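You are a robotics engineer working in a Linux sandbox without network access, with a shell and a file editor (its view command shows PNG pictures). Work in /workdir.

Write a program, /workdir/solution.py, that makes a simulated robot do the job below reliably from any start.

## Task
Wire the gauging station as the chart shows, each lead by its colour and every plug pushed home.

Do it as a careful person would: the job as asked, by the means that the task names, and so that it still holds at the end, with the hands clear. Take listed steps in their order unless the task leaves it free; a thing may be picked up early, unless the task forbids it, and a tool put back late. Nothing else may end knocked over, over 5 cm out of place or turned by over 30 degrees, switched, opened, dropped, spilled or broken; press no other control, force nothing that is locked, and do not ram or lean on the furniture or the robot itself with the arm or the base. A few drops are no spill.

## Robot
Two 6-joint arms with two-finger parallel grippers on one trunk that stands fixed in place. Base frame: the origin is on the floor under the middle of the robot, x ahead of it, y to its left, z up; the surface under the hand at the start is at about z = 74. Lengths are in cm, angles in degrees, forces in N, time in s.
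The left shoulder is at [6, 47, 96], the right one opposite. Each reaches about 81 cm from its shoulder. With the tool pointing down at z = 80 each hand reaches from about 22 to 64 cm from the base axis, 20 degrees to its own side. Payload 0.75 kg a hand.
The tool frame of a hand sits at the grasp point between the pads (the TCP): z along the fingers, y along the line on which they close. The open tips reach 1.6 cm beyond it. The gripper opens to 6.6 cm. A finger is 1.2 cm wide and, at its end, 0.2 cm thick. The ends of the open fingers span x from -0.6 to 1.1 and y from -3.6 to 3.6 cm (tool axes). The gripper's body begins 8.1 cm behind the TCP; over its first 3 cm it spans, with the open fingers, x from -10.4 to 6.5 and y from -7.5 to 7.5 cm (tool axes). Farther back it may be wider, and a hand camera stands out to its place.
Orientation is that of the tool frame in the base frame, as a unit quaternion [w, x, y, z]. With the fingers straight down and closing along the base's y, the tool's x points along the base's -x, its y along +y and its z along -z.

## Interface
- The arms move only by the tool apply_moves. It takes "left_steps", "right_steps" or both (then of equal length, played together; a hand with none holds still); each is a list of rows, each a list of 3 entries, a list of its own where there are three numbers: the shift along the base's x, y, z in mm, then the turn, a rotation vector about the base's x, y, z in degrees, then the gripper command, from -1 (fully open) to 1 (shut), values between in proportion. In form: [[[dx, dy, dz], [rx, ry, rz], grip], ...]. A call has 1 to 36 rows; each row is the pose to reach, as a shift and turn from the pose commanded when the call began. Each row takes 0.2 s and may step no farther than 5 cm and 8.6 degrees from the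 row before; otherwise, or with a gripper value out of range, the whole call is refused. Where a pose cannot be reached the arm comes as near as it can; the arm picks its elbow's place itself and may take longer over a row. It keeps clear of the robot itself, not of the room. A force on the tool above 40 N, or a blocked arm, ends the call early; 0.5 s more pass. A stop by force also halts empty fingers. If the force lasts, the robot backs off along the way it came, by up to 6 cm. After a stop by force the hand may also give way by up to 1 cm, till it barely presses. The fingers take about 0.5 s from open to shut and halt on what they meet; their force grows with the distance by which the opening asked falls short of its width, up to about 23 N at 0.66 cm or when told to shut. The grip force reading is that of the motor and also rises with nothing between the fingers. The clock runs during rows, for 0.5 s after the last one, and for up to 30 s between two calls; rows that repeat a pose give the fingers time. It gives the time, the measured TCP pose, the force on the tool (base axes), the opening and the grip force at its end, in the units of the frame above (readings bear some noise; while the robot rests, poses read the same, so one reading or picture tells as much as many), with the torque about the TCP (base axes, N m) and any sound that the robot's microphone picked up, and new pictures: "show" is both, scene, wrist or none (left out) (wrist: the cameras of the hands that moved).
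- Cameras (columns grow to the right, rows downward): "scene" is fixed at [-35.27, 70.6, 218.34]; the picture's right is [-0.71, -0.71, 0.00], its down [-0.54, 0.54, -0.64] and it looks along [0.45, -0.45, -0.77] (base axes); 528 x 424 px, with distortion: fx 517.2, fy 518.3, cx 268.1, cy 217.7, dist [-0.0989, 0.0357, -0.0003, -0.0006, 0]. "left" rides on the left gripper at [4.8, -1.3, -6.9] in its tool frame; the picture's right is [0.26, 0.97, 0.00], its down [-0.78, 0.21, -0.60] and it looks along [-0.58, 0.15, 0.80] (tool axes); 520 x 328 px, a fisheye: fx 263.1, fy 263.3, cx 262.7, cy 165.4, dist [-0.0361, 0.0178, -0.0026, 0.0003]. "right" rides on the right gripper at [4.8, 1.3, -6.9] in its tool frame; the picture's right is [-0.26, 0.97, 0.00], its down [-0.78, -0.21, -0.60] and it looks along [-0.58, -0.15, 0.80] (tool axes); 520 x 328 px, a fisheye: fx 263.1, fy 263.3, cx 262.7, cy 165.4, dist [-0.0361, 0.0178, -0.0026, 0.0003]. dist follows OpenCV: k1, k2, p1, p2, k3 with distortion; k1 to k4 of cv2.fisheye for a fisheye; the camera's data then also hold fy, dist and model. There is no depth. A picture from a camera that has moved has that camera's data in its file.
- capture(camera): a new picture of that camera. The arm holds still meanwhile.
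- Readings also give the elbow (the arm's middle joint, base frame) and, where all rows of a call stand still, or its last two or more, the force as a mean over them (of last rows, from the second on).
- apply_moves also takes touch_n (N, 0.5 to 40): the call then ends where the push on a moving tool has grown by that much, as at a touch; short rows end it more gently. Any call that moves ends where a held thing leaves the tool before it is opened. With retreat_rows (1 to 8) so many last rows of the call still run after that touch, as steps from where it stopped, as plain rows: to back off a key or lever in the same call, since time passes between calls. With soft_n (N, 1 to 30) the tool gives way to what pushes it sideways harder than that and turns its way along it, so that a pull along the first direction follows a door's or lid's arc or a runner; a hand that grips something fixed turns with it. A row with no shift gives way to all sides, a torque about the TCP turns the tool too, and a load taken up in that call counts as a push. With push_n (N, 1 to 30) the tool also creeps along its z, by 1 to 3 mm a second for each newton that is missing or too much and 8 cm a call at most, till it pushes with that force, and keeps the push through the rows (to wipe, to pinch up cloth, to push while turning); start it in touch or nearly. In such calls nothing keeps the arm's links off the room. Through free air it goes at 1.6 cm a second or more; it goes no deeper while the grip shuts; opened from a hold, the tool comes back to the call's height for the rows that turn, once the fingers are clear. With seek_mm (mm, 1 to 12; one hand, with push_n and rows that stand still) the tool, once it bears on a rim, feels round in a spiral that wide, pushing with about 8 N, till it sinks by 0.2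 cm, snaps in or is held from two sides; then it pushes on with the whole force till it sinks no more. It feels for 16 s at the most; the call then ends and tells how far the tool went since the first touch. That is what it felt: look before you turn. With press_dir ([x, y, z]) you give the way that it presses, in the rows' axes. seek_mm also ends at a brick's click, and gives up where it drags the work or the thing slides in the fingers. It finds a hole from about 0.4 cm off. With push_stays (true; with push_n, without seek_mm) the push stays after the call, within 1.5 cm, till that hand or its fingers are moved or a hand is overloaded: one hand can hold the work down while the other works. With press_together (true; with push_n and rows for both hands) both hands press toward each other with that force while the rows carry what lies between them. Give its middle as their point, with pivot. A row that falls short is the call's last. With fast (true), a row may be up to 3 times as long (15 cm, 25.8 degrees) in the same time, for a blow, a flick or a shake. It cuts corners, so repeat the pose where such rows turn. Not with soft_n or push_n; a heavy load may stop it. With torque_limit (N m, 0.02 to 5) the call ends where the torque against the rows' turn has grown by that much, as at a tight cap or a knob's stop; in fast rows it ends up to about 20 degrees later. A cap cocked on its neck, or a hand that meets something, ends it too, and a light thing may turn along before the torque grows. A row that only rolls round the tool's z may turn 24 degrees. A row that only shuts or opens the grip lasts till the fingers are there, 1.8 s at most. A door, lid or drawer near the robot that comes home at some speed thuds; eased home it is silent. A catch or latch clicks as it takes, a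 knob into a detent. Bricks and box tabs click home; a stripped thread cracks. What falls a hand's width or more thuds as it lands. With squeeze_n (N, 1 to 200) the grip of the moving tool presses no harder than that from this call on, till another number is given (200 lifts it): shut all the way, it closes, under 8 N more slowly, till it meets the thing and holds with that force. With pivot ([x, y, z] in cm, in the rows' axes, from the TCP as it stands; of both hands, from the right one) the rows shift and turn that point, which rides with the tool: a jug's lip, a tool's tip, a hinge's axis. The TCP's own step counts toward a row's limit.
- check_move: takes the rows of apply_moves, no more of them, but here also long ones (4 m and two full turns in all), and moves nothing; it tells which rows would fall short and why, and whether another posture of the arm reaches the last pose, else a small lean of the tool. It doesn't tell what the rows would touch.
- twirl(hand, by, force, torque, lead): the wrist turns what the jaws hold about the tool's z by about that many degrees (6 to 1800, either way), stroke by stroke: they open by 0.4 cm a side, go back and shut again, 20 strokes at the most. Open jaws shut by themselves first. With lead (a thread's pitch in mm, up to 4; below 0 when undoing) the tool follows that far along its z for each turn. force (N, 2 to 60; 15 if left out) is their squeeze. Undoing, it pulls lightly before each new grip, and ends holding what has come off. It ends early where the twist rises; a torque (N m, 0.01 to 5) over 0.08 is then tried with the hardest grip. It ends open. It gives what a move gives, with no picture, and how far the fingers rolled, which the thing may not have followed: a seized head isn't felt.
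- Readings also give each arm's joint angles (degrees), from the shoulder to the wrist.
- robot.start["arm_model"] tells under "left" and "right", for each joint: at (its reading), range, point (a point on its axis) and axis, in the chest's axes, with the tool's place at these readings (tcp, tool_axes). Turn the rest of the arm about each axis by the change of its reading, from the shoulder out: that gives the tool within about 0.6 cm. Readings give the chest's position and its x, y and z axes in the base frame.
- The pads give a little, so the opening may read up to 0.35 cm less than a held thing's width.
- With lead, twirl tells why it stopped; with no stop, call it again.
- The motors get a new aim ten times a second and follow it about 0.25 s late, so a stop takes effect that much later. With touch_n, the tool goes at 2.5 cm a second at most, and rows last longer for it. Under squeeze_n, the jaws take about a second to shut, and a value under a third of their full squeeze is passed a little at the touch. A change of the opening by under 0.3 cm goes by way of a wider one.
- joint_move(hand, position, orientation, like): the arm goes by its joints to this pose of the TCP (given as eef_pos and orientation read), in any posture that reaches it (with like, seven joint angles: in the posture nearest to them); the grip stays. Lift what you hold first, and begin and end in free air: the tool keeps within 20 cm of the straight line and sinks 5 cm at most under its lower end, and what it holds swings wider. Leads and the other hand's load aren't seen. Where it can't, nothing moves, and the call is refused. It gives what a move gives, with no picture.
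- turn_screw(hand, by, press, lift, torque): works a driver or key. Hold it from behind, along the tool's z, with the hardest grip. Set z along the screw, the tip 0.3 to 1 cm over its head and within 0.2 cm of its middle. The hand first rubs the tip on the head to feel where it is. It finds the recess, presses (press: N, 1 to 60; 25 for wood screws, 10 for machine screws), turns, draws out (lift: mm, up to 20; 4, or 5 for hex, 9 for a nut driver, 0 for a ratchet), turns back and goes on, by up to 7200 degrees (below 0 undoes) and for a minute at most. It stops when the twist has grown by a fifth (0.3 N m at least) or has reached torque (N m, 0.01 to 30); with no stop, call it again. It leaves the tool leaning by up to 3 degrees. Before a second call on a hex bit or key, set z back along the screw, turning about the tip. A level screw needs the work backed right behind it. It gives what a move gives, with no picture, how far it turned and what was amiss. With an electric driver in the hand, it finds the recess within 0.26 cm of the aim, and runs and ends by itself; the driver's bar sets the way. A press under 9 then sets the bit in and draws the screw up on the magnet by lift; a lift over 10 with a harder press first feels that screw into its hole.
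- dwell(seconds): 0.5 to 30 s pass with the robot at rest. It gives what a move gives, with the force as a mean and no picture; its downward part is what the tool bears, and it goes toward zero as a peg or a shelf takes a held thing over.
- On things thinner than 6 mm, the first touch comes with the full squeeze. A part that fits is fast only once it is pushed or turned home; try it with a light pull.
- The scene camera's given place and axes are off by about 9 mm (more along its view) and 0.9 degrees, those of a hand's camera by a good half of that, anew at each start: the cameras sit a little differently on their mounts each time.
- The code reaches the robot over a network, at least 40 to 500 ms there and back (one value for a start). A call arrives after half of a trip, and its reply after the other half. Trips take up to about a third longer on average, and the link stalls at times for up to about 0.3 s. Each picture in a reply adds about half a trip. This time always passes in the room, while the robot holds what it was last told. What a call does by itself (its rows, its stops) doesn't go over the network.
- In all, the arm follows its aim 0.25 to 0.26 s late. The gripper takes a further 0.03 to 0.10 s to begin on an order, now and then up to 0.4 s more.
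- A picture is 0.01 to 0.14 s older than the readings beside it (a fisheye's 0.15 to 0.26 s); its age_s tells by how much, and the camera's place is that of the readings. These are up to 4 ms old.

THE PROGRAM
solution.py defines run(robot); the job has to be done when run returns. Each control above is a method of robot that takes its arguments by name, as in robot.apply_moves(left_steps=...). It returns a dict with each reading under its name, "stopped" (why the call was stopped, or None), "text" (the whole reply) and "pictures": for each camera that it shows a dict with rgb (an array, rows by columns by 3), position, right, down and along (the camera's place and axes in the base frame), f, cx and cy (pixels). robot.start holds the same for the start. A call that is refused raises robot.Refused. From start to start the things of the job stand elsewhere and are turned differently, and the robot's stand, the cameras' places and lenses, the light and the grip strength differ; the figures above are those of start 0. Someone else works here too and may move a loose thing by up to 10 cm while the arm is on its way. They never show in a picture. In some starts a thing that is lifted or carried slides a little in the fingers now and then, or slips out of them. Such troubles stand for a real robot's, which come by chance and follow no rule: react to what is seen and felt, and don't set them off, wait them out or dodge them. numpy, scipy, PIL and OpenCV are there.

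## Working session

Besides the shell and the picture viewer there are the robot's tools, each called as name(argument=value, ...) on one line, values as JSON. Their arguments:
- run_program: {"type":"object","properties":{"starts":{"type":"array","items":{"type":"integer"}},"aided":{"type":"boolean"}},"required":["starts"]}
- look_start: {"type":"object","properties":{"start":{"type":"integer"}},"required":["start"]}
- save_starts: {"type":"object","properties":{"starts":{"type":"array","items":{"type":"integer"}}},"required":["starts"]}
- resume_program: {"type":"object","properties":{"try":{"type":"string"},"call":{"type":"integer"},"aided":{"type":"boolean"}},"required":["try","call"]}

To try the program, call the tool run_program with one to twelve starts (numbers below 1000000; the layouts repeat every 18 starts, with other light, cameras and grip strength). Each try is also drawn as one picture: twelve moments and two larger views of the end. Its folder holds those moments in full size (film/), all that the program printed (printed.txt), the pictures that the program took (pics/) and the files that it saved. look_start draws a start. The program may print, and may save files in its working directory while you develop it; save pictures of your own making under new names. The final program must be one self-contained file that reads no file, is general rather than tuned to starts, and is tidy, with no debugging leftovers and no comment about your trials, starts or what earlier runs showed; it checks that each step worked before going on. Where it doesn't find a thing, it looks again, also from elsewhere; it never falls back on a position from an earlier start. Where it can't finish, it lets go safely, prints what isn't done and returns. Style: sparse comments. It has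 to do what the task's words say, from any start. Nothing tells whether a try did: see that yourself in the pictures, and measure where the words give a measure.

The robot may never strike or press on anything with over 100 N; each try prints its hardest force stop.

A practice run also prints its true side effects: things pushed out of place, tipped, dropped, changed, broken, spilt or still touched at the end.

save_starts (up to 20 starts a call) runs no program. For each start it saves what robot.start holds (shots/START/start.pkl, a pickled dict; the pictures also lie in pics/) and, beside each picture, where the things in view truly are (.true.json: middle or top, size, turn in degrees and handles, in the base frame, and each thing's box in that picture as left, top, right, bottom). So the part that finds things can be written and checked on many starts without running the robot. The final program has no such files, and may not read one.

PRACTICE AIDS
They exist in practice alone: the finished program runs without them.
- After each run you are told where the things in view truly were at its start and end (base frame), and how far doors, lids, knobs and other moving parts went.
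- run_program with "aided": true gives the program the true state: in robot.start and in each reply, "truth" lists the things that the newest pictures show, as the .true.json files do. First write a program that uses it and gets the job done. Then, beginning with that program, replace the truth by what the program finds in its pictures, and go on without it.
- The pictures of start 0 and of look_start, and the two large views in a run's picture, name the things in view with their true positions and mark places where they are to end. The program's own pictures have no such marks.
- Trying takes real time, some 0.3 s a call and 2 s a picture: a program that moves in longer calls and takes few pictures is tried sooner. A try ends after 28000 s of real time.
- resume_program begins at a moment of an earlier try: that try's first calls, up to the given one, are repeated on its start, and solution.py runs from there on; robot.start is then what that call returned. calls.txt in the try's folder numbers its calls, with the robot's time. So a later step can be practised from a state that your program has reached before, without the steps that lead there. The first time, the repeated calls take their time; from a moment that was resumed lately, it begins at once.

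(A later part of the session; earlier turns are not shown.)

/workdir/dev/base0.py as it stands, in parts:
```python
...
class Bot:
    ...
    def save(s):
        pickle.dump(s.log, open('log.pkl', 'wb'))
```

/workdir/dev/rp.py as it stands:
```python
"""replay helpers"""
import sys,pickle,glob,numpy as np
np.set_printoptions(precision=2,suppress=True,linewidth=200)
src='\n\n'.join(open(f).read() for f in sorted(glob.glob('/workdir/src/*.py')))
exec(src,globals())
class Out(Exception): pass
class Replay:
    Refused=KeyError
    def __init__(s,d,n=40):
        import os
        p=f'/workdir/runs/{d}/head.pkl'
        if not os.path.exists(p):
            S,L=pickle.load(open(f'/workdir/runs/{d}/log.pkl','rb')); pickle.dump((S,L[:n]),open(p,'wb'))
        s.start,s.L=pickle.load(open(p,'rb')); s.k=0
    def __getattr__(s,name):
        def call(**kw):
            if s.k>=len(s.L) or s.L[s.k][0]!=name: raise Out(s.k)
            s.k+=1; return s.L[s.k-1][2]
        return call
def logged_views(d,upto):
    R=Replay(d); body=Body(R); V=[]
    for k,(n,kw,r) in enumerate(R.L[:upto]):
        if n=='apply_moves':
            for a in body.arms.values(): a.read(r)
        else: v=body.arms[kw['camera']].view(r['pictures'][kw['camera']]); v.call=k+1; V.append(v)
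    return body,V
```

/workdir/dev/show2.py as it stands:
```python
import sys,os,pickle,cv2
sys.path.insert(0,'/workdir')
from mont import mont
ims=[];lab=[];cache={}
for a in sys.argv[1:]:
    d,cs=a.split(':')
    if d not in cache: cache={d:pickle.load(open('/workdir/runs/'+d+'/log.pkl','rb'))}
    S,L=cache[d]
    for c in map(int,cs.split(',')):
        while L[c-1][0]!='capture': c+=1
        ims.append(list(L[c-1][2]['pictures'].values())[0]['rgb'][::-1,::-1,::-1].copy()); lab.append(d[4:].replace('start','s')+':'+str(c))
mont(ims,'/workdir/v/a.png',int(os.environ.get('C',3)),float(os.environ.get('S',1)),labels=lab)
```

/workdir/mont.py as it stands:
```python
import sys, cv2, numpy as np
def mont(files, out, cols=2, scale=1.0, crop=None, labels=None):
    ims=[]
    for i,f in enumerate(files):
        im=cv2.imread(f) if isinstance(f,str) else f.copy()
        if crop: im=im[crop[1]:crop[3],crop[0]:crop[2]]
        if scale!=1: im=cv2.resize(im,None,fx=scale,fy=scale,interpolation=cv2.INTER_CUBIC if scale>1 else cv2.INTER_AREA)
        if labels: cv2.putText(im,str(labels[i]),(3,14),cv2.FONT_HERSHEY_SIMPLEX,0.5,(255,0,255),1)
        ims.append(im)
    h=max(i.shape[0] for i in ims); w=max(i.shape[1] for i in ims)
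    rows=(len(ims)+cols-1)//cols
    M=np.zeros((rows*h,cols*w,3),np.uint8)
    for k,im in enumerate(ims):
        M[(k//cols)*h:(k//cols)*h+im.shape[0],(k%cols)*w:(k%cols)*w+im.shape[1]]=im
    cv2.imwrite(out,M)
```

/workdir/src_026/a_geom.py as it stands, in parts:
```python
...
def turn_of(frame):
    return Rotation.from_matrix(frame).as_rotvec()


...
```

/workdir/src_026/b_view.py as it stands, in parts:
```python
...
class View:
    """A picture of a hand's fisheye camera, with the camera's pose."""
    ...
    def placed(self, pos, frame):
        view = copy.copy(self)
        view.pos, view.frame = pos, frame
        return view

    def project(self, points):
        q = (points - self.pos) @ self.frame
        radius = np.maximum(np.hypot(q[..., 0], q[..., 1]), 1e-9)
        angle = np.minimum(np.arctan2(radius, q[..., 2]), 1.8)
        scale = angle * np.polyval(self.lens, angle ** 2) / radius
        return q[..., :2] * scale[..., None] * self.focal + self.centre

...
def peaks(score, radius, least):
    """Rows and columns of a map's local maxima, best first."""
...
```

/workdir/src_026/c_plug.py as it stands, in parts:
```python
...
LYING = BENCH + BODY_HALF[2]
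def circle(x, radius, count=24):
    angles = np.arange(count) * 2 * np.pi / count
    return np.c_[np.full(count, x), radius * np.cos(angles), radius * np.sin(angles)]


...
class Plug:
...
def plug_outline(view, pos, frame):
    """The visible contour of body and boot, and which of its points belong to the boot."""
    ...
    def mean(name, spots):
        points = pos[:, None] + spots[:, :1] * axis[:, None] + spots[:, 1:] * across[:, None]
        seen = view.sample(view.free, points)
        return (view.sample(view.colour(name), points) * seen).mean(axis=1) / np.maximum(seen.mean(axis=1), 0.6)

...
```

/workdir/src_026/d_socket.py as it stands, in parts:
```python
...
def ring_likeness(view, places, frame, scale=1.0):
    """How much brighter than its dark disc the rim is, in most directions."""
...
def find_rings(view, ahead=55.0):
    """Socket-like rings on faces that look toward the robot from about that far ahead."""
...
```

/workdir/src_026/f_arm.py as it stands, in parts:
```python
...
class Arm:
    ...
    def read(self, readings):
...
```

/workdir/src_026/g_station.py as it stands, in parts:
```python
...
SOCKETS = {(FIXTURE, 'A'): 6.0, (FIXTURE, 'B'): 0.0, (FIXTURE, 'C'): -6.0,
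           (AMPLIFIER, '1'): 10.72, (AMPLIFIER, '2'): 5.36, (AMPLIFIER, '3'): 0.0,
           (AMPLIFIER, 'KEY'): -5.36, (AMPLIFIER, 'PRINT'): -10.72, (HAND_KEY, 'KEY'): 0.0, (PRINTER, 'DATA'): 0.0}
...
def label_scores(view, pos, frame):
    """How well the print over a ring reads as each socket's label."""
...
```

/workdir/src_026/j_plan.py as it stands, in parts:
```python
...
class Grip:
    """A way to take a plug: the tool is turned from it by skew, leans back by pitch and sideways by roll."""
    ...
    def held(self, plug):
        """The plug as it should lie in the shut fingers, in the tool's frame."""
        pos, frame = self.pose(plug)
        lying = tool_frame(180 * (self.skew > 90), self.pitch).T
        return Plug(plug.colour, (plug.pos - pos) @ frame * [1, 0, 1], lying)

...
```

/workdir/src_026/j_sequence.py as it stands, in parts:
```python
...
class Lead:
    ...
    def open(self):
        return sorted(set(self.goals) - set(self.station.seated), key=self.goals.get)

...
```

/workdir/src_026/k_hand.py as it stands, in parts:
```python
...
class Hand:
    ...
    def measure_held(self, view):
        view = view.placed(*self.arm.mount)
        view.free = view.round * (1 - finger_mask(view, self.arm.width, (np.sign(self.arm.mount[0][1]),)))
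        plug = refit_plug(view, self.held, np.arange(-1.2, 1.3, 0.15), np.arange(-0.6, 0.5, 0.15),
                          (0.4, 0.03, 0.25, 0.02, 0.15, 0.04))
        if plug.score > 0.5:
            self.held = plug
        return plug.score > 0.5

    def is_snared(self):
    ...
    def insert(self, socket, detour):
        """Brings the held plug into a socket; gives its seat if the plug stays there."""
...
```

save_starts(starts=[101,107,127,200,201,202,203,204,205,206,207,208,209,210,211,212,213,214,215,216])

```text
shots/101: start.pkl, pics/000_scene.true.json, pics/000_right.true.json, pics/000_left.true.json
shots/107: start.pkl, pics/000_scene.true.json, pics/000_right.true.json, pics/000_left.true.json
shots/127: start.pkl, pics/000_scene.true.json, pics/000_right.true.json, pics/000_left.true.json
shots/200: start.pkl, pics/000_scene.true.json, pics/000_right.true.json, pics/000_left.true.json
shots/201: start.pkl, pics/000_scene.true.json, pics/000_right.true.json, pics/000_left.true.json
shots/202: start.pkl, pics/000_scene.true.json, pics/000_right.true.json, pics/000_left.true.json
shots/203: start.pkl, pics/000_scene.true.json, pics/000_right.true.json, pics/000_left.true.json
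shots/204: start.pkl, pics/000_scene.true.json, pics/000_right.true.json, pics/000_left.true.json
shots/205: start.pkl, pics/000_scene.true.json, pics/000_right.true.json, pics/000_left.true.json
shots/206: start.pkl, pics/000_scene.true.json, pics/000_right.true.json, pics/000_left.true.json
shots/207: start.pkl, pics/000_scene.true.json, pics/000_right.true.json, pics/000_left.true.json
shots/208: start.pkl, pics/000_scene.true.json, pics/000_right.true.json, pics/000_left.true.json
shots/209: start.pkl, pics/000_scene.true.json, pics/000_right.true.json, pics/000_left.true.json
shots/210: start.pkl, pics/000_scene.true.json, pics/000_right.true.json, pics/000_left.true.json
shots/211: start.pkl, pics/000_scene.true.json, pics/000_right.true.json, pics/000_left.true.json
shots/212: start.pkl, pics/000_scene.true.json, pics/000_right.true.json, pics/000_left.true.json
shots/213: start.pkl, pics/000_scene.true.json, pics/000_right.true.json, pics/000_left.true.json
shots/214: start.pkl, pics/000_scene.true.json, pics/000_right.true.json, pics/000_left.true.json
shots/215: start.pkl, pics/000_scene.true.json, pics/000_right.true.json, pics/000_left.true.json
shots/216: start.pkl, pics/000_scene.true.json, pics/000_right.true.json, pics/000_left.true.json
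```

```bash
cd /workdir && S=0.75 C=4 python3 dev/show2.py 027_start127:138,144,146,148 && python3 - <<'EOF'
import pickle,numpy as np
np.set_printoptions(precision=2,suppress=True)
S,L=pickle.load(open('/workdir/runs/027_start127/log.pkl','rb'))
h='left'
for c in list(range(140,159)):
    n,kw,r=L[c-1]
    if n!='apply_moves': continue
    print(c,r.get(h+'_eef_pos'),r.get(h+'_width'),r.get(h+'_gripper_force'),r.get(h+'_wrist_force'),[(t['name'][0],t['centre'],t['tilt']) for t in r.get('truth',[]) if t['name'] in('blue plug','red plug') and t['centre'][1]<10])
print([ (np.round(r[0],1).tolist(),np.round(r[1],1).tolist()) for r in L[153][1]['left_steps']])
print(L[153][2]['text'][-700:])
EOF
```

```text
140 [41.63, 1.37, 76.59] 2.7 0.6 [1.0, -3.5, 4.9] [('r', [50.1, -1.6, 78.0], 91), ('b', [42.1, 1.9, 75.3], 84)]
141 [41.7, 1.47, 76.4] 1.63 15.9 [-0.2, 0.3, 3.4] [('r', [50.1, -1.6, 78.0], 91), ('b', [42.2, 1.9, 75.1], 85)]
142 [41.71, 1.47, 76.37] 1.56 32.8 [-0.5, 1.2, 4.3] [('r', [50.1, -1.6, 78.0], 91), ('b', [42.2, 1.9, 75.1], 85)]
143 [40.49, 3.84, 79.6] 1.56 33.2 [16.9, -12.1, -10.2] [('r', [49.8, -0.9, 78.0], 90), ('b', [41.1, 4.2, 78.3], 87)]
145 [42.24, 1.92, 78.74] 1.56 33.3 [-7.7, 10.5, 4.5] [('r', [49.9, -3.8, 75.6], 61), ('b', [42.7, 2.0, 77.5], 89)]
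147 [44.7, 2.29, 79.27] 1.56 33.0 [-7.7, 11.1, 4.0] [('r', [50.2, -4.6, 75.7], 54), ('b', [45.2, 2.4, 78.0], 90)]
149 [45.74, 3.61, 78.64] 1.56 33.2 [4.2, -7.3, -7.7] [('r', [50.4, -4.0, 75.6], 63), ('b', [46.2, 3.7, 77.3], 89)]
150 [46.99, 3.72, 79.7] 1.56 33.0 [0.8, -0.4, -6.5] [('r', [50.5, -3.9, 75.7], 56), ('b', [47.4, 3.8, 78.4], 89)]
151 [47.57, 3.66, 79.89] 1.56 33.3 [-9.6, 11.6, 3.4] [('r', [50.4, -3.9, 75.8], 51), ('b', [48.0, 3.7, 78.6], 90)]
152 [48.17, 3.75, 79.53] 1.56 32.8 [-9.6, 12.8, 4.0] [('r', [50.3, -4.0, 75.8], 53), ('b', [48.6, 3.9, 78.2], 90)]
153 [48.35, 3.78, 79.58] 1.56 33.1 [-9.2, 11.6, 3.9] [('r', [50.3, -4.0, 75.8], 54), ('b', [48.8, 3.9, 78.3], 90)]
154 [48.87, 3.89, 79.18] 1.56 1.2 [8.3, -16.3, -6.6] [('r', [48.3, -6.7, 75.1], 76), ('b', [49.9, 3.9, 77.9], 94)]
155 [49.03, 3.84, 79.23] 1.41 27.4 [-3.5, -1.1, -0.3] [('r', [47.0, -8.5, 74.7], 90), ('b', [50.0, 3.9, 77.9], 92)]
156 [49.18, 3.75, 79.32] 1.41 27.4 [-3.0, -5.5, 1.0] [('r', [47.0, -8.5, 74.7], 90), ('b', [50.1, 3.8, 78.0], 90)]
157 [49.18, 3.72, 79.33] 1.41 27.4 [5.1, -8.2, 2.3] [('r', [47.0, -8.5, 74.7], 90), ('b', [50.1, 3.8, 78.0], 90)]
158 [44.74, 2.68, 78.92] 1.41 27.0 [9.8, -14.3, -1.8] [('r', [47.0, -8.5, 74.7], 90), ('b', [45.8, 2.7, 77.7], 92)]
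[([1.9, -1.7, 0.2], [-0.3, -0.1, -0.5]), ([4.4, -0.4, -0.1], [-0.0, -0.0, -0.3]), ([12.5, 3.8, 1.1], [0.1, -0.4, 0.0]), ([12.5, 3.8, 1.1], [0.1, -0.4, 0.0]), ([12.5, 3.8, 1.1], [0.1, -0.4, 0.0]), ([12.5, 3.8, 1.1], [0.1, -0.4, 0.0]), ([12.5, 3.8, 1.1], [0.1, -0.4, 0.0]), ([7.2, -0.4, -0.1], [-0.0, -0.0, -0.3])]
11.12]
right_eef_pos: [29.97, -49.98, 100.23]
right_orientation: [0.086, -0.263, 0.96, 0.039]
right_wrist_force: [1.5, -0.9, -2.4]
right_torque: [-0.05, -0.05, 0.01]
right_width: 6.61
right_gripper_force: 0.0
right_joint angles: [-14.3, -25.8, 0.0, 126.8, 9.1, 72.8, -47.2]
right_elbow: [-1.41, -45.11, 125.62]
left joints allow a turn about the tool's z of: [240.0, -100.0]
chest position: [-0.01, -0.01, 96.0]
chest axes: [[1.0, 0.0, 0.0001], [0.0, 1.0, 0.0002], [-0.0001, -0.0002, 1.0]]
heard: snap
stops so far: 1, the hardest at 219 N
stopped in row 8 (left hand): the force on the tool passed its limit at 219 N (the readings are from after the stop); the commanded pose is now the measured one
```

View /workdir/v/a.png

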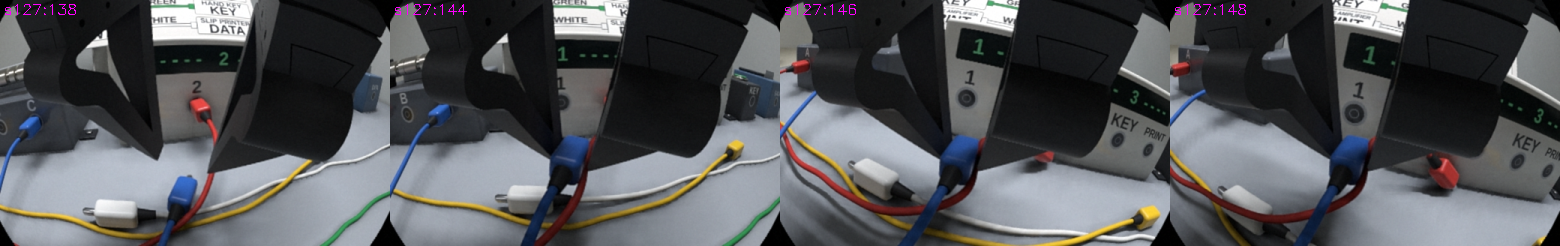

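```bash
cd /workdir && grep -H "take" runs/0{19,2}*_start*/events.txt | awk '{for(i=1;i<=NF;i++) if($i=="w") w=$(i+1); print w}' | sort -n | uniq -c | tr '\n' ';'; echo; grep -H "take" runs/0{19,2}*_start*/events.txt | awk '{for(i=1;i<=NF;i++) if($i=="w") w=$(i+1); if (w>1.445 && w<1.7) print}' | sed 's/runs.//; s/.events.txt//' | tr -s ' ' > /tmp/wide.txt; cat /tmp/wide.txt; python3 - <<'EOF'
import sys,re,pickle,cv2
sys.path.insert(0,'/workdir')
from mont import mont
ims=[];lab=[]
for l in open('/tmp/wide.txt'):
    d,c,w=re.match(r'(\S+): ?(\d+) take \w+ w (\S+)',l).groups(); c=int(c)
    S,L=pickle.load(open('/workdir/runs/'+d+'/log.pkl','rb'))
    k=c
    while k<len(L) and L[k][0]!='capture': k+=1
    if k-c>2: continue
    im=list(L[k][2]['pictures'].values())[0]['rgb'][::-1,::-1,::-1][90:290,160:360].copy()
    ims.append(im); lab.append(f'{d[9:]}:{c} {w}')
mont(ims,'/workdir/v/a.png',7,1.1,labels=lab)
EOF
```

```text
      5 0.00;      1 0.20;      1 0.28;     14 1.36;     13 1.37;     37 1.38;    145 1.39;    123 1.40;     70 1.41;     15 1.42;      9 1.43;      4 1.44;      1 1.48;      1 1.53;      1 1.56;      1 1.59;
019_start0: 28 take ok w 1.48 tip 0.70
025_start65:115 take ok w 1.59 tip 0.35
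026_start900017: 49 take ok w 1.53 tip 0.20
027_start127:143 take ok w 1.56 tip 0.30
```

View /workdir/v/a.png

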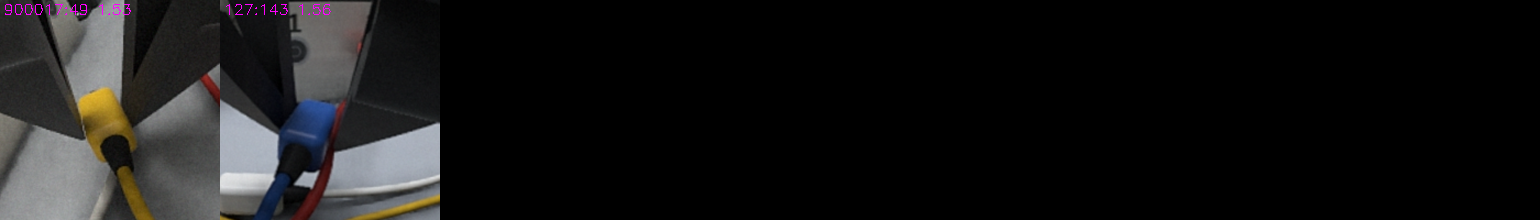

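```bash
cd /workdir && python3 - <<'EOF'
import pickle,numpy as np,glob,re,collections
C=collections.Counter()
for d in sorted(glob.glob('/workdir/runs/02[567]_start*')):
    S,L=pickle.load(open(d+'/log.pkl','rb'))
    for k,(n,kw,r) in enumerate(L[:-1]):
        if n!='apply_moves' or len(kw)>1: continue
        h=list(kw)[0][:-6]; g=kw[h+'_steps'][-1][2]
        if abs(g-(1-2.2/6.6))<1e-3 and len(kw[h+'_steps'])==4:
            w=r[h+'_width']; n2,kw2,r2=L[k+1]
            w2=r2.get(h+'_width') if kw2.get(h+'_steps',[[0,0,0]])[-1][2]==1 else None
            C[round(w,2)]+=1
            if w>1.47 or w<1.33: print(d[-12:],k+1,w,r[h+'_gripper_force'],w2)
print(sorted(C.items()))
EOF
cat > dev/s3.py <<'EOF'
import pickle,glob,numpy as np,cv2,sys,os
rows=[]
for d in glob.glob('/workdir/shots/*/start.pkl'):
    S=pickle.load(open(d,'rb')); s=int(d.split('/')[-2]); row=[s]
    for h in ('left','right'):
        im=S['pictures'][h]['rgb'].astype(np.float32); g=im.mean(2)
        c=im[40:160,120:400]; gg=c.mean(2); m=gg>np.percentile(gg,50); tint=np.median(c[m],0)
        gx=np.hypot(cv2.Sobel(g,-1,1,0,ksize=1),cv2.Sobel(g,-1,0,1,ksize=1)); b=cv2.GaussianBlur(g,(0,0),2); gb=np.hypot(cv2.Sobel(b,-1,1,0,ksize=1),cv2.Sobel(b,-1,0,1,ksize=1))
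        sharp=np.percentile(gx,99.5)/np.percentile(gb,99.5)
        noise=1.48*np.median(np.abs((g-cv2.blur(g,(3,3)))[40:160,120:400]))
        row+=[tint.mean(),(tint[0]-tint[2])/tint.mean(),sharp,noise]
    rows.append(row)
R=np.array(sorted(rows)); np.save('/workdir/dev/cams.npy',R); print(len(R))
for k,n in enumerate(['level','warm','sharp','noise']):
    v=np.r_[R[:,1+k],R[:,5+k]]; lab=[f'{int(s)}{h}' for h in 'lr' for s in R[:,0]]; o=np.argsort(v)
    print(n,np.percentile(v,[5,25,50,75,95]).round(2),'low',[f'{lab[i]}:{v[i]:.3g}' for i in o[:7]],'high',[f'{lab[i]}:{v[i]:.3g}' for i in o[::-1][:7]])
EOF
python3 dev/s3.py
```

```text
/025_start54 24 1.63 24.4 1.63
/025_start57 24 1.66 23.7 1.66
/025_start64 70 1.68 23.2 None
/025_start64 73 1.66 23.8 1.66
/025_start64 243 1.62 23.0 1.62
/025_start65 113 1.62 15.9 1.59
/025_start65 203 1.89 23.1 None
_start180001 23 1.6 22.9 1.58
_start180001 192 1.56 22.9 1.56
6_start18016 24 1.67 32.7 None
_start360002 72 1.62 31.9 1.62
_start540006 202 1.56 16.1 1.41
_start720015 98 1.6 16.5 1.39
_start720015 214 1.61 32.6 1.6
_start720015 239 1.55 19.8 1.55
_start900017 47 1.62 15.8 1.62
_start900017 198 1.64 22.5 1.62
_start900017 221 1.57 13.0 1.57
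027_start121 113 1.58 32.7 1.55
027_start127 141 1.63 15.9 1.56
027_start127 191 1.06 0.0 None
27_start3612 24 1.6 33.2 1.56
7_start72008 143 1.63 20.1 1.63
27_start9014 27 1.57 17.7 1.38
27_start9014 122 1.54 12.3 1.38
/027_start96 177 1.52 26.7 1.52
[(1.06, 1), (1.39, 6), (1.4, 84), (1.41, 89), (1.42, 67), (1.43, 133), (1.44, 84), (1.45, 7), (1.46, 6), (1.52, 1), (1.54, 1), (1.55, 1), (1.56, 2), (1.57, 2), (1.58, 1), (1.6, 3), (1.61, 1), (1.62, 4), (1.63, 3), (1.64, 1), (1.66, 2), (1.67, 1), (1.68, 1), (1.89, 1)]
38
level [147.42 165.25 179.33 190.83 218.  ] low ['12l:117', '7r:131', '6r:143', '202l:147', '107r:148', '8r:150', '14l:150'] high ['101r:252', '216r:228', '207l:220', '0l:219', '1l:218', '0r:217', '5l:216']
warm [-0.1  -0.06 -0.02  0.02  0.08] low ['7r:-0.252', '215l:-0.155', '7l:-0.13', '210r:-0.108', '127r:-0.0957', '4r:-0.0943', '6l:-0.0923'] high ['0r:0.134', '206l:0.115', '213l:0.112', '209r:0.0817', '107l:0.0809', '203l:0.0725', '10r:0.0686']
sharp [1.85 2.06 2.37 2.67 3.12] low ['15r:1.71', '107r:1.75', '205r:1.85', '214l:1.85', '5r:1.85', '7r:1.88', '12l:1.9'] high ['203r:3.2', '2r:3.2', '202r:3.13', '203l:3.12', '4r:3.12', '0r:3.01', '13l:2.99']
noise [0.75 0.86 1.21 1.71 2.1 ] low ['2l:0.658', '200r:0.658', '207l:0.713', '201l:0.713', '205r:0.767', '15l:0.767', '8r:0.767'] high ['203r:2.3', '213r:2.14', '14r:2.14', '7l:2.14', '211r:2.08', '216l:2.03', '9l:2.03']
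```

```bash
cd /workdir && cat > dev/s4.py <<'EOF'
"""true plug place in the tool frame, call by call"""
import pickle,numpy as np,sys,re
from scipy.spatial.transform import Rotation as Ro
np.set_printoptions(precision=1,suppress=True)
for a in sys.argv[1:]:
    d,c=a.split(':'); c=int(c)
    S,L=pickle.load(open(f'/workdir/runs/{d}/log.pkl','rb')); ev=open(f'/workdir/runs/{d}/events.txt').read()
    col,h=re.search(rf'^ *{c} STEP (\w+) .* m\S+ (\w+) ',ev,re.M).groups(); out=[]
    for k in range(c+2,c+15):
        n,kw,r=L[k]
        if n!='apply_moves' or h+'_steps' not in kw: continue
        T=[np.array(t['centre']) for t in r.get('truth',[]) if t['name']==col+' plug']; p=np.array(r[h+'_eef_pos'])
        if not T: continue
        t=min(T,key=lambda t:np.linalg.norm(t-p)); F=Ro.from_quat(np.roll(r[h+'_orientation'],-1)).as_matrix()
        q=(t-p)@F
        if np.linalg.norm(q)<4: out.append(f'{k+1}:w{r[h+"_width"]:.2f}({q[0]:.1f},{q[2]:.1f})')
    print(a,col,h[0],' '.join(out))
EOF
python3 dev/s4.py 027_start127:100 027_start127:118 027_start121:44 027_start9014:117 027_start97:41 027_start96:18 027_start72008:43 026_start54007:46 026_start720015:92; S=0.75 C=4 python3 dev/show2.py 027_start127:108,110,126,128 027_start121:52,54 027_start9014:125 027_start97:49
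```

```text
027_start127:100 blue l 103:w2.70(1.4,3.3) 104:w2.70(1.2,1.9) 105:w2.70(0.4,1.6) 106:w1.41(0.0,1.6) 107:w1.41(-0.0,1.6) 108:w1.41(0.0,1.5) 110:w1.37(-0.8,1.4) 112:w1.37(-0.9,1.4) 113:w1.37(-0.9,1.4) 114:w2.70(-1.0,1.6)
027_start127:118 blue l 121:w2.36(0.5,3.1) 122:w2.36(0.1,1.6) 123:w2.36(-0.1,1.5) 124:w1.41(-0.2,1.4) 125:w1.37(-0.1,1.4) 126:w1.37(-0.2,1.4) 128:w1.37(-0.4,1.4) 130:w1.37(-0.6,1.4) 131:w1.37(-0.6,1.4) 132:w2.70(-0.5,1.6)
027_start121:44 green r 47:w2.68(1.2,3.0) 48:w2.68(0.4,1.5) 49:w1.40(-0.4,1.7) 50:w1.39(-0.4,1.7) 51:w1.39(-0.3,1.7) 53:w1.39(-0.8,1.8) 55:w1.39(-0.4,1.7) 56:w1.39(-0.4,1.8) 57:w2.68(-0.3,2.1)
027_start9014:117 red l 120:w2.69(1.0,3.2) 121:w2.69(0.2,1.5) 122:w1.54(0.2,1.4) 123:w1.38(-0.6,2.6) 124:w1.38(-1.0,2.3) 126:w1.38(-0.7,2.4) 128:w1.38(-0.6,2.4) 129:w1.38(-0.7,2.5) 130:w2.69(-1.0,2.4)
027_start97:41 yellow r 44:w2.69(1.1,3.0) 45:w2.69(0.4,1.2) 46:w1.39(-0.7,0.1) 47:w1.39(-0.7,0.1) 48:w1.39(-0.7,0.1) 50:w1.39(-0.8,0.2) 52:w1.39(-0.8,0.2) 53:w1.39(-0.7,0.1) 54:w1.39(-0.8,0.2) 55:w1.39(-0.8,0.2) 56:w1.39(-0.8,0.2)
027_start96:18 white r 21:w2.69(0.8,3.3) 22:w2.69(0.1,1.3) 23:w1.40(-0.7,0.7) 24:w1.40(-0.7,0.7) 25:w1.40(-0.7,0.8) 27:w1.36(-1.1,1.0) 29:w1.36(-1.0,1.1) 30:w1.36(-0.9,1.0) 31:w1.36(-0.8,1.1) 32:w1.36(-0.9,1.1) 33:w1.36(-0.8,1.0)
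027_start72008:43 white r 47:w2.74(0.7,2.3) 48:w2.66(0.4,2.2) 49:w1.46(0.0,2.2) 50:w1.42(-0.0,2.2) 51:w1.42(-0.1,2.2) 53:w1.42(-0.8,2.0) 55:w1.42(-0.7,2.1) 56:w1.42(-0.7,2.0) 57:w1.42(-0.6,2.0) 58:w1.42(-0.6,2.0)
026_start54007:46 yellow r 49:w2.70(1.3,2.9) 50:w2.72(0.7,1.2) 51:w2.71(0.6,1.1) 52:w1.43(-0.2,0.6) 53:w1.40(-0.2,0.6) 54:w1.40(-0.2,0.6) 56:w1.40(-0.4,0.8) 58:w1.40(-0.4,0.8) 59:w1.40(-0.5,0.7) 60:w1.40(-0.5,0.7) 61:w1.40(-0.4,0.7)
026_start720015:92 blue l 95:w2.67(1.7,3.2) 96:w2.67(0.9,1.6) 97:w2.67(0.7,1.5) 98:w1.60(0.3,1.0) 99:w1.39(0.0,1.1) 100:w1.39(0.0,1.0) 102:w1.39(-0.4,1.2) 104:w1.39(-0.5,1.2) 105:w1.39(-0.4,1.2) 106:w1.39(-0.5,1.2) 107:w1.39(-0.4,1.2)
```

View /workdir/v/a.png

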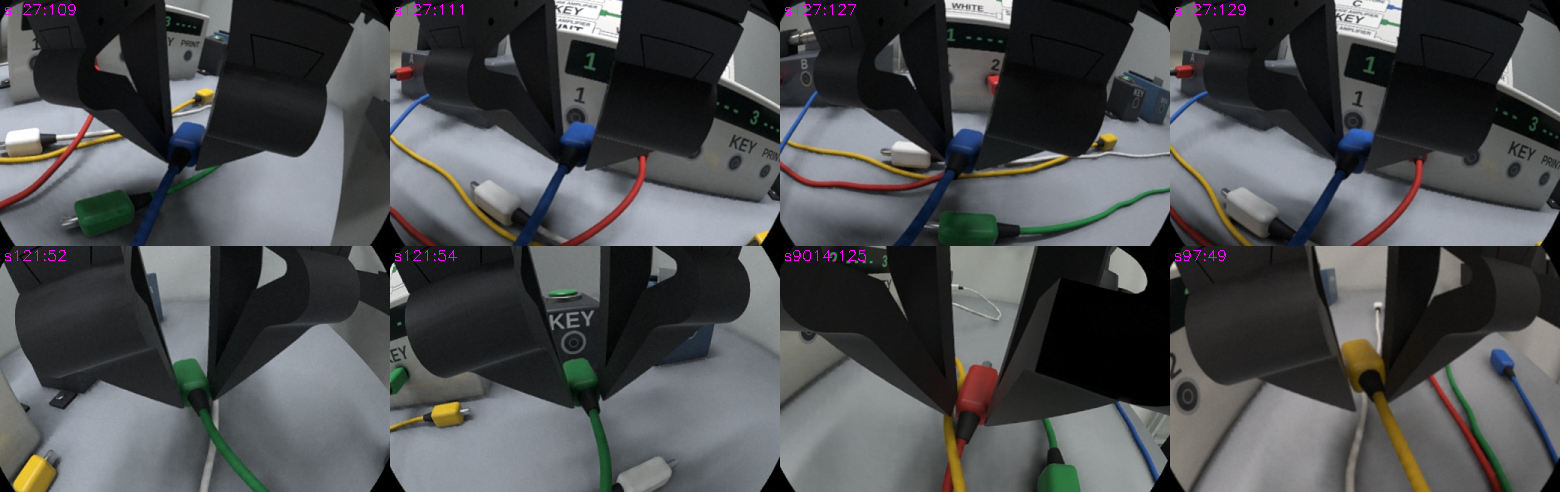

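```bash
cd /workdir && cat > dev/h1.py <<'EOF'
"""collects the held-plug pictures of logged runs"""
exec(open('/workdir/dev/rp.py').read())
import os
out=[]
for d in sorted(glob.glob('/workdir/runs/02[3567]_start*')):
    if not os.path.exists(d+'/cal.pkl'): continue
    S,L=pickle.load(open(d+'/log.pkl','rb')); boxes,cal=pickle.load(open(d+'/cal.pkl','rb')); cur=None
    for l in open(d+'/events.txt'):
        m=re.match(r'\s*(\d+) STEP (\w+) .* m\S+ (\w+) (\S+) (\S+) (\S+) try (\d+)',l)
        if m: cur=dict(run=d[14:],col=m.group(2),hand=m.group(3),grip=tuple(map(int,m.groups()[3:6])),tries=int(m.group(7)),pics=[],mount=cal[m.group(3)][1]); out.append(cur)
        if 'PRESS' in l: cur=None
        m=re.match(r'\s*(\d+)  take \w+ w \S+ tip (\S+)',l)
        if m and cur: cur['tip']=float(m.group(2))
        m=re.match(r'\s*(\d+)  held (\w+)',l)
        if m and cur:
            c=int(m.group(1)); k=c-1
            while L[k][0]!='apply_moves': k-=1
            cur['pics'].append((c,L[c-1][2]['pictures'][cur['hand']],L[k][2][cur['hand']+'_width'],m.group(2)))
pickle.dump([o for o in out if o['pics']],open('/workdir/dev/held.pkl','wb')); print(len(out))
EOF
cat > dev/h2.py <<'EOF'
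exec(open('/workdir/dev/rp.py').read())
sys.path.insert(0,'/workdir'); from mont import mont
D=pickle.load(open('/workdir/dev/held.pkl','rb')); ims=[];lab=[];scores=[];jumps=[]
only='-f' in sys.argv
rf=refit_plug
def refit_plug(*a):
    global last; last=rf(*a); return last
for o in D:
    if only and all(p[3]=='ok' for p in o['pics']): continue
    g=Grip(o['hand'],*o['grip']); g.shift+=(0,-0.3,0.3)[o['tries']%3]; g.tip_height=o['tip']
    H=Hand.__new__(Hand); H.arm=type('A',(),{})(); H.arm.mount=o['mount']; H.held=g.held(Plug(o['col'],np.array([30,0,LYING]),np.eye(3)))
    for k,(c,pic,w,ok) in enumerate(o['pics'][:2]):
        H.arm.width=w; v=View(pic); was=H.held; r=H.measure_held(v); scores.append(last.score)
        if k and r and okb: jumps.append(np.r_[(last.pos-was.pos)@was.frame,np.degrees(turn_of(was.frame.T@last.frame))])
        okb=r
        if only or not r:
            v=v.placed(*o['mount']); im=cv2.resize(pic['rgb'][...,::-1],None,fx=2,fy=2,interpolation=cv2.INTER_CUBIC)
            for p in plug_outline(v,last.pos,last.frame)[1]: cv2.circle(im,tuple(np.int32(2*p+0.5).tolist()),1,(255,0,255),-1)
            x,y=np.int32(2*v.project(last.pos)); ims.append(im[max(y-100,0):y+100,x-100:x+100][::-1,::-1].copy()); lab.append(f'{o["run"][9:]}:{c} {last.score:.2f}')
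s=np.array(scores); J=np.array(jumps); print(len(s),'fail',(s<=0.5).sum(),np.percentile(s,[2,5,25,50]))
if len(J): print('jumps',len(J),np.percentile(np.abs(J),[50,90,98],axis=0))
if ims: mont(ims[:24],'/workdir/v/a.png',8,1,labels=lab)
EOF
export OMP_NUM_THREADS=1; python3 dev/h1.py && time python3 dev/h2.py
```

```text
333
627 fail 11 [0.54 0.62 0.76 0.79]
jumps 300 [[0.01 0.   0.02 0.35 0.38 0.38]
 [0.04 0.01 0.04 0.92 0.87 0.68]
 [0.06 0.02 0.06 1.4  3.21 1.06]]
real	1m20.305s
user	1m17.068s
sys	0m2.653s
```

View /workdir/v/a.png

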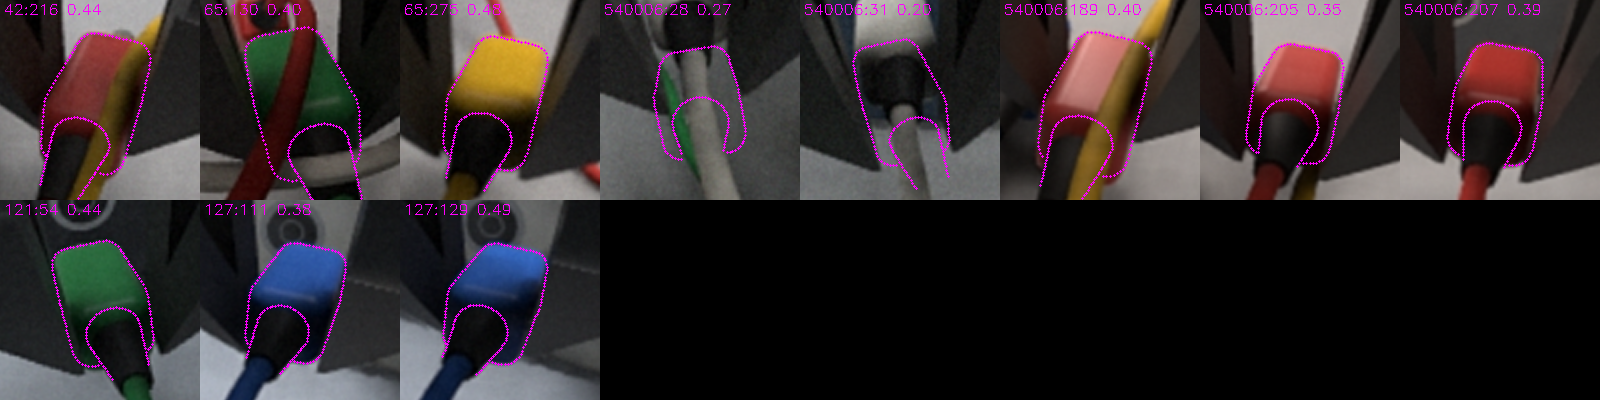

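```bash
cd /workdir && python3 - <<'EOF'
p='src/k_hand.py'; s=open(p).read()
s=s.replace("np.arange(-1.2, 1.3, 0.15), np.arange(-0.6, 0.5, 0.15),","np.arange(-1.2, 1.7, 0.15), np.arange(-0.75, 1.4, 0.15),")
s=s.replace("""        if plug.score > 0.5:
            self.held = plug
        return plug.score > 0.5
""","""        if plug.score > 0.34:
            self.held = plug
        return self.held is plug
""")
open(p,'w').write(s)
EOF
export OMP_NUM_THREADS=1; python3 dev/h2.py & 
cat > dev/s5.py <<'EOF'
exec(open('/workdir/dev/rp.py').read())
# ring contrast at the true sockets, in the first survey views of all runs
rows=[]
for d in sorted(glob.glob('/workdir/runs/02[3567]_start*')):
    d=d[14:]; R=Replay(d); body,V=logged_views(d,6); out=[]
    for v in V:
        for pos,sc in rings_all(v) if 0 else []: pass
EOF
cat > dev/s5.py <<'EOF'
exec(open('/workdir/dev/rp.py').read().replace("exec(src,","exec(src.replace('8, 0.2)[:60]','8, 0.08)[:200]').replace('np.eye(3))[0] > 0.4:','np.eye(3))[0] > 0.15:').replace('if score > 0.7:\\n                rings.append((pos, score))','if score > 0.5:\\n                rings.append((pos, (score,float(np.max(scores,axis=0)[spot]),ring_likeness(view, pos[None], np.eye(3))[0],int((np.array([np.max(scores,axis=0)[tuple(s)] for s in peaks(np.max(scores, axis=0) * free, 8, 0.08)])>np.max(scores,axis=0)[spot]).sum()))))'),"))
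for d in sys.argv[1:]:
  body,V=logged_views(d,9)
  for v in V:
    if v.hand!='right' or v.call==3: continue
    out=[]; R=find_rings(v)
    for pos,sc in R:
        s=label_scores(v,pos,np.eye(3)); o=np.argsort(-s)
        if s[o[0]]>0.45: out.append(f'({pos[0]:.0f},{pos[1]:.0f}) {np.array(sc)} {list(SOCKETS)[o[0]][0][:2]}{list(SOCKETS)[o[0]][1]} {s[o[0]]:.2f}/{s[o[1]]:.2f}')
    print(d,v.call,len(R),' | '.join(out))
EOF
python3 dev/s5.py 027_start107 027_start101 027_start97 027_start96; wait
```

```text
027_start107 6 17 (47,-31) [1.   0.59 1.   0.  ] HAKEY 0.80/0.43 | (48,-14) [1.   0.49 0.99 4.  ] GAKEY 0.83/0.39 | (47,-20) [ 1.   0.4  1.  10. ] GAPRINT 0.77/0.19
027_start107 9 3 
027_start101 6 18 (52,-18) [1.   0.89 1.   0.  ] GAKEY 0.89/0.42 | (52,-23) [1.   0.86 1.   1.  ] GAPRINT 0.87/0.21 | (52,-8) [1.  0.8 1.  2. ] GA2 0.86/0.64 | (51,-13) [1.  0.8 1.  3. ] GA3 0.83/0.69 | (53,-49) [1.   0.77 1.   4.  ] SLDATA 0.52/0.32 | (53,-35) [1.   0.72 1.   5.  ] HAKEY 0.83/0.45 | (64,-44) [ 0.53  0.49  0.72 11.  ] GA1 0.48/0.29
027_start101 9 17 (50,-23) [1.   0.76 1.   0.  ] GAPRINT 0.81/0.25 | (50,-18) [1.   0.72 1.   2.  ] GAKEY 0.79/0.39 | (50,-13) [1.   0.58 0.98 5.  ] GA3 0.71/0.69 | (51,-7) [1.   0.51 0.86 6.  ] GA2 0.72/0.63
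027_start97 6 19 (51,-29) [1.   0.81 1.   0.  ] GAPRINT 0.88/0.19 | (52,-18) [1.   0.76 1.   1.  ] GA3 0.83/0.71 | (52,-24) [1.   0.75 1.   2.  ] GAKEY 0.88/0.38 | (52,-13) [1.   0.74 1.   3.  ] GA2 0.85/0.64 | (52,-8) [1.   0.62 0.99 4.  ] GA1 0.74/0.65 | (53,-41) [1.  0.6 1.  5. ] HAKEY 0.68/0.43 | (53,-56) [1.   0.54 0.96 8.  ] SLDATA 0.54/0.36
027_start97 9 21 (52,-28) [1.   0.78 1.   0.  ] GAPRINT 0.79/0.21 | (52,-23) [1.   0.74 1.   1.  ] GAKEY 0.80/0.45 | (52,-18) [1.   0.71 1.   2.  ] GA3 0.68/0.64 | (53,-39) [1.   0.63 1.   3.  ] HAKEY 0.81/0.46 | (53,-11) [1.   0.59 0.93 4.  ] GA2 0.75/0.56 | (53,-6) [1.   0.51 0.8  8.  ] GA2 0.56/0.55 | (53,-45) [0.52 0.48 0.78 9.  ] GA1 0.50/0.34
027_start96 6 16 (51,-18) [1.   0.77 1.   0.  ] GAPRINT 0.81/0.20 | (51,-13) [1.   0.75 1.   1.  ] GAKEY 0.77/0.38 | (51,-43) [1.  0.7 1.  3. ] SLDATA 0.77/0.37 | (52,-30) [1.   0.58 1.   5.  ] HAKEY 0.80/0.45
027_start96 9 21 (53,-19) [1.   0.76 1.   0.  ] GAPRINT 0.62/0.22 | (52,-44) [1.   0.69 1.   1.  ] SLDATA 0.82/0.36 | (54,-13) [1.   0.65 0.98 2.  ] GAKEY 0.69/0.32 | (54,-7) [1.   0.55 0.86 3.  ] GA2 0.66/0.64 | (54,-2) [1.   0.46 0.73 9.  ] GA2 0.71/0.59 | (54,2) [ 1.    0.38  0.6  13.  ] GA2 0.49/0.47
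627 fail 12 [0.51 0.59 0.76 0.79]
jumps 306 [[ 0.01  0.01  0.02  0.36  0.4   0.39]
 [ 0.04  0.02  0.05  0.95  1.01  0.73]
 [ 0.1   0.07  0.28  1.74 10.03  2.66]]
```

save_starts(starts=[217,218,219,220,221,222,223,224,225,226,227,228,229,230,231,232,233,234,235,236])

```text
shots/217: start.pkl, pics/000_scene.true.json, pics/000_right.true.json, pics/000_left.true.json
shots/218: start.pkl, pics/000_scene.true.json, pics/000_right.true.json, pics/000_left.true.json
shots/219: start.pkl, pics/000_scene.true.json, pics/000_right.true.json, pics/000_left.true.json
shots/220: start.pkl, pics/000_scene.true.json, pics/000_right.true.json, pics/000_left.true.json
shots/221: start.pkl, pics/000_scene.true.json, pics/000_right.true.json, pics/000_left.true.json
shots/222: start.pkl, pics/000_scene.true.json, pics/000_right.true.json, pics/000_left.true.json
shots/223: start.pkl, pics/000_scene.true.json, pics/000_right.true.json, pics/000_left.true.json
shots/224: start.pkl, pics/000_scene.true.json, pics/000_right.true.json, pics/000_left.true.json
shots/225: start.pkl, pics/000_scene.true.json, pics/000_right.true.json, pics/000_left.true.json
shots/226: start.pkl, pics/000_scene.true.json, pics/000_right.true.json, pics/000_left.true.json
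shots/227: start.pkl, pics/000_scene.true.json, pics/000_right.true.json, pics/000_left.true.json
shots/228: start.pkl, pics/000_scene.true.json, pics/000_right.true.json, pics/000_left.true.json
shots/229: start.pkl, pics/000_scene.true.json, pics/000_right.true.json, pics/000_left.true.json
shots/230: start.pkl, pics/000_scene.true.json, pics/000_right.true.json, pics/000_left.true.json
shots/231: start.pkl, pics/000_scene.true.json, pics/000_right.true.json, pics/000_left.true.json
shots/232: start.pkl, pics/000_scene.true.json, pics/000_right.true.json, pics/000_left.true.json
shots/233: start.pkl, pics/000_scene.true.json, pics/000_right.true.json, pics/000_left.true.json
shots/234: start.pkl, pics/000_scene.true.json, pics/000_right.true.json, pics/000_left.true.json
shots/235: start.pkl, pics/000_scene.true.json, pics/000_right.true.json, pics/000_left.true.json
shots/236: start.pkl, pics/000_scene.true.json, pics/000_right.true.json, pics/000_left.true.json
```

save_starts(starts=[237,238,239,240,241,242,243,244,245,246,247,248,249,250,251,252,253,254,255,256])

```text
shots/237: start.pkl, pics/000_scene.true.json, pics/000_right.true.json, pics/000_left.true.json
shots/238: start.pkl, pics/000_scene.true.json, pics/000_right.true.json, pics/000_left.true.json
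shots/239: start.pkl, pics/000_scene.true.json, pics/000_right.true.json, pics/000_left.true.json
shots/240: start.pkl, pics/000_scene.true.json, pics/000_right.true.json, pics/000_left.true.json
shots/241: start.pkl, pics/000_scene.true.json, pics/000_right.true.json, pics/000_left.true.json
shots/242: start.pkl, pics/000_scene.true.json, pics/000_right.true.json, pics/000_left.true.json
shots/243: start.pkl, pics/000_scene.true.json, pics/000_right.true.json, pics/000_left.true.json
shots/244: start.pkl, pics/000_scene.true.json, pics/000_right.true.json, pics/000_left.true.json
shots/245: start.pkl, pics/000_scene.true.json, pics/000_right.true.json, pics/000_left.true.json
shots/246: start.pkl, pics/000_scene.true.json, pics/000_right.true.json, pics/000_left.true.json
shots/247: start.pkl, pics/000_scene.true.json, pics/000_right.true.json, pics/000_left.true.json
shots/248: start.pkl, pics/000_scene.true.json, pics/000_right.true.json, pics/000_left.true.json
shots/249: start.pkl, pics/000_scene.true.json, pics/000_right.true.json, pics/000_left.true.json
shots/250: start.pkl, pics/000_scene.true.json, pics/000_right.true.json, pics/000_left.true.json
shots/251: start.pkl, pics/000_scene.true.json, pics/000_right.true.json, pics/000_left.true.json
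shots/252: start.pkl, pics/000_scene.true.json, pics/000_right.true.json, pics/000_left.true.json
shots/253: start.pkl, pics/000_scene.true.json, pics/000_right.true.json, pics/000_left.true.json
shots/254: start.pkl, pics/000_scene.true.json, pics/000_right.true.json, pics/000_left.true.json
shots/255: start.pkl, pics/000_scene.true.json, pics/000_right.true.json, pics/000_left.true.json
shots/256: start.pkl, pics/000_scene.true.json, pics/000_right.true.json, pics/000_left.true.json
```

save_starts(starts=[257,258,259,260,261,262,263,264,265,266,267,268,269,270,271,272,273,274,275,276])

```text
shots/257: start.pkl, pics/000_scene.true.json, pics/000_right.true.json, pics/000_left.true.json
shots/258: start.pkl, pics/000_scene.true.json, pics/000_right.true.json, pics/000_left.true.json
shots/259: start.pkl, pics/000_scene.true.json, pics/000_right.true.json, pics/000_left.true.json
shots/260: start.pkl, pics/000_scene.true.json, pics/000_right.true.json, pics/000_left.true.json
shots/261: start.pkl, pics/000_scene.true.json, pics/000_right.true.json, pics/000_left.true.json
shots/262: start.pkl, pics/000_scene.true.json, pics/000_right.true.json, pics/000_left.true.json
shots/263: start.pkl, pics/000_scene.true.json, pics/000_right.true.json, pics/000_left.true.json
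shots/264: start.pkl, pics/000_scene.true.json, pics/000_right.true.json, pics/000_left.true.json
shots/265: start.pkl, pics/000_scene.true.json, pics/000_right.true.json, pics/000_left.true.json
shots/266: start.pkl, pics/000_scene.true.json, pics/000_right.true.json, pics/000_left.true.json
shots/267: start.pkl, pics/000_scene.true.json, pics/000_right.true.json, pics/000_left.true.json
shots/268: start.pkl, pics/000_scene.true.json, pics/000_right.true.json, pics/000_left.true.json
shots/269: start.pkl, pics/000_scene.true.json, pics/000_right.true.json, pics/000_left.true.json
shots/270: start.pkl, pics/000_scene.true.json, pics/000_right.true.json, pics/000_left.true.json
shots/271: start.pkl, pics/000_scene.true.json, pics/000_right.true.json, pics/000_left.true.json
shots/272: start.pkl, pics/000_scene.true.json, pics/000_right.true.json, pics/000_left.true.json
shots/273: start.pkl, pics/000_scene.true.json, pics/000_right.true.json, pics/000_left.true.json
shots/274: start.pkl, pics/000_scene.true.json, pics/000_right.true.json, pics/000_left.true.json
shots/275: start.pkl, pics/000_scene.true.json, pics/000_right.true.json, pics/000_left.true.json
shots/276: start.pkl, pics/000_scene.true.json, pics/000_right.true.json, pics/000_left.true.json
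```

save_starts(starts=[277,278,279,280,281,282,283,284,285,286,287,288,289,290,291,292,293,294,295,296])

```text
shots/277: start.pkl, pics/000_scene.true.json, pics/000_right.true.json, pics/000_left.true.json
shots/278: start.pkl, pics/000_scene.true.json, pics/000_right.true.json, pics/000_left.true.json
shots/279: start.pkl, pics/000_scene.true.json, pics/000_right.true.json, pics/000_left.true.json
shots/280: start.pkl, pics/000_scene.true.json, pics/000_right.true.json, pics/000_left.true.json
shots/281: start.pkl, pics/000_scene.true.json, pics/000_right.true.json, pics/000_left.true.json
shots/282: start.pkl, pics/000_scene.true.json, pics/000_right.true.json, pics/000_left.true.json
shots/283: start.pkl, pics/000_scene.true.json, pics/000_right.true.json, pics/000_left.true.json
shots/284: start.pkl, pics/000_scene.true.json, pics/000_right.true.json, pics/000_left.true.json
shots/285: start.pkl, pics/000_scene.true.json, pics/000_right.true.json, pics/000_left.true.json
shots/286: start.pkl, pics/000_scene.true.json, pics/000_right.true.json, pics/000_left.true.json
shots/287: start.pkl, pics/000_scene.true.json, pics/000_right.true.json, pics/000_left.true.json
shots/288: start.pkl, pics/000_scene.true.json, pics/000_right.true.json, pics/000_left.true.json
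shots/289: start.pkl, pics/000_scene.true.json, pics/000_right.true.json, pics/000_left.true.json
shots/290: start.pkl, pics/000_scene.true.json, pics/000_right.true.json, pics/000_left.true.json
shots/291: start.pkl, pics/000_scene.true.json, pics/000_right.true.json, pics/000_left.true.json
shots/292: start.pkl, pics/000_scene.true.json, pics/000_right.true.json, pics/000_left.true.json
shots/293: start.pkl, pics/000_scene.true.json, pics/000_right.true.json, pics/000_left.true.json
shots/294: start.pkl, pics/000_scene.true.json, pics/000_right.true.json, pics/000_left.true.json
shots/295: start.pkl, pics/000_scene.true.json, pics/000_right.true.json, pics/000_left.true.json
shots/296: start.pkl, pics/000_scene.true.json, pics/000_right.true.json, pics/000_left.true.json
```

save_starts(starts=[297,298,299,300,301,302,303,304,305,306,307,308,309,310,311,312,313,314,315,316])

```text
shots/297: start.pkl, pics/000_scene.true.json, pics/000_right.true.json, pics/000_left.true.json
shots/298: start.pkl, pics/000_scene.true.json, pics/000_right.true.json, pics/000_left.true.json
shots/299: start.pkl, pics/000_scene.true.json, pics/000_right.true.json, pics/000_left.true.json
shots/300: start.pkl, pics/000_scene.true.json, pics/000_right.true.json, pics/000_left.true.json
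shots/301: start.pkl, pics/000_scene.true.json, pics/000_right.true.json, pics/000_left.true.json
shots/302: start.pkl, pics/000_scene.true.json, pics/000_right.true.json, pics/000_left.true.json
shots/303: start.pkl, pics/000_scene.true.json, pics/000_right.true.json, pics/000_left.true.json
shots/304: start.pkl, pics/000_scene.true.json, pics/000_right.true.json, pics/000_left.true.json
shots/305: start.pkl, pics/000_scene.true.json, pics/000_right.true.json, pics/000_left.true.json
shots/306: start.pkl, pics/000_scene.true.json, pics/000_right.true.json, pics/000_left.true.json
shots/307: start.pkl, pics/000_scene.true.json, pics/000_right.true.json, pics/000_left.true.json
shots/308: start.pkl, pics/000_scene.true.json, pics/000_right.true.json, pics/000_left.true.json
shots/309: start.pkl, pics/000_scene.true.json, pics/000_right.true.json, pics/000_left.true.json
shots/310: start.pkl, pics/000_scene.true.json, pics/000_right.true.json, pics/000_left.true.json
shots/311: start.pkl, pics/000_scene.true.json, pics/000_right.true.json, pics/000_left.true.json
shots/312: start.pkl, pics/000_scene.true.json, pics/000_right.true.json, pics/000_left.true.json
shots/313: start.pkl, pics/000_scene.true.json, pics/000_right.true.json, pics/000_left.true.json
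shots/314: start.pkl, pics/000_scene.true.json, pics/000_right.true.json, pics/000_left.true.json
shots/315: start.pkl, pics/000_scene.true.json, pics/000_right.true.json, pics/000_left.true.json
shots/316: start.pkl, pics/000_scene.true.json, pics/000_right.true.json, pics/000_left.true.json
```

```bash
cd /workdir && python3 dev/s3.py
```

```text
138
level [145.   165.   176.67 192.17 219.08] low ['284r:116', '12l:117', '306r:124', '229r:129', '225l:130', '290l:130', '7r:131'] high ['101r:252', '237l:249', '279l:240', '259l:238', '298r:234', '280r:234', '279r:231']
warm [-0.13 -0.06 -0.03  0.01  0.08] low ['7r:-0.252', '283l:-0.194', '295l:-0.189', '250r:-0.179', '221l:-0.172', '250l:-0.165', '227l:-0.163'] high ['316r:0.244', '294r:0.18', '0r:0.134', '218r:0.134', '206l:0.115', '213l:0.112', '218l:0.109']
sharp [1.92 2.19 2.4  2.67 3.05] low ['15r:1.71', '107r:1.75', '311r:1.77', '240l:1.78', '261l:1.79', '286r:1.81', '260l:1.84'] high ['254l:3.22', '203r:3.2', '2r:3.2', '236l:3.16', '256l:3.14', '308r:3.13', '202r:3.13']
noise [0.71 0.88 1.23 1.64 2.04] low ['235l:0.603', '217l:0.603', '278r:0.658', '2l:0.658', '247r:0.658', '200r:0.658', '253l:0.713'] high ['248r:2.36', '203r:2.3', '280l:2.25', '231r:2.25', '283r:2.19', '269l:2.19', '308l:2.14']
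```

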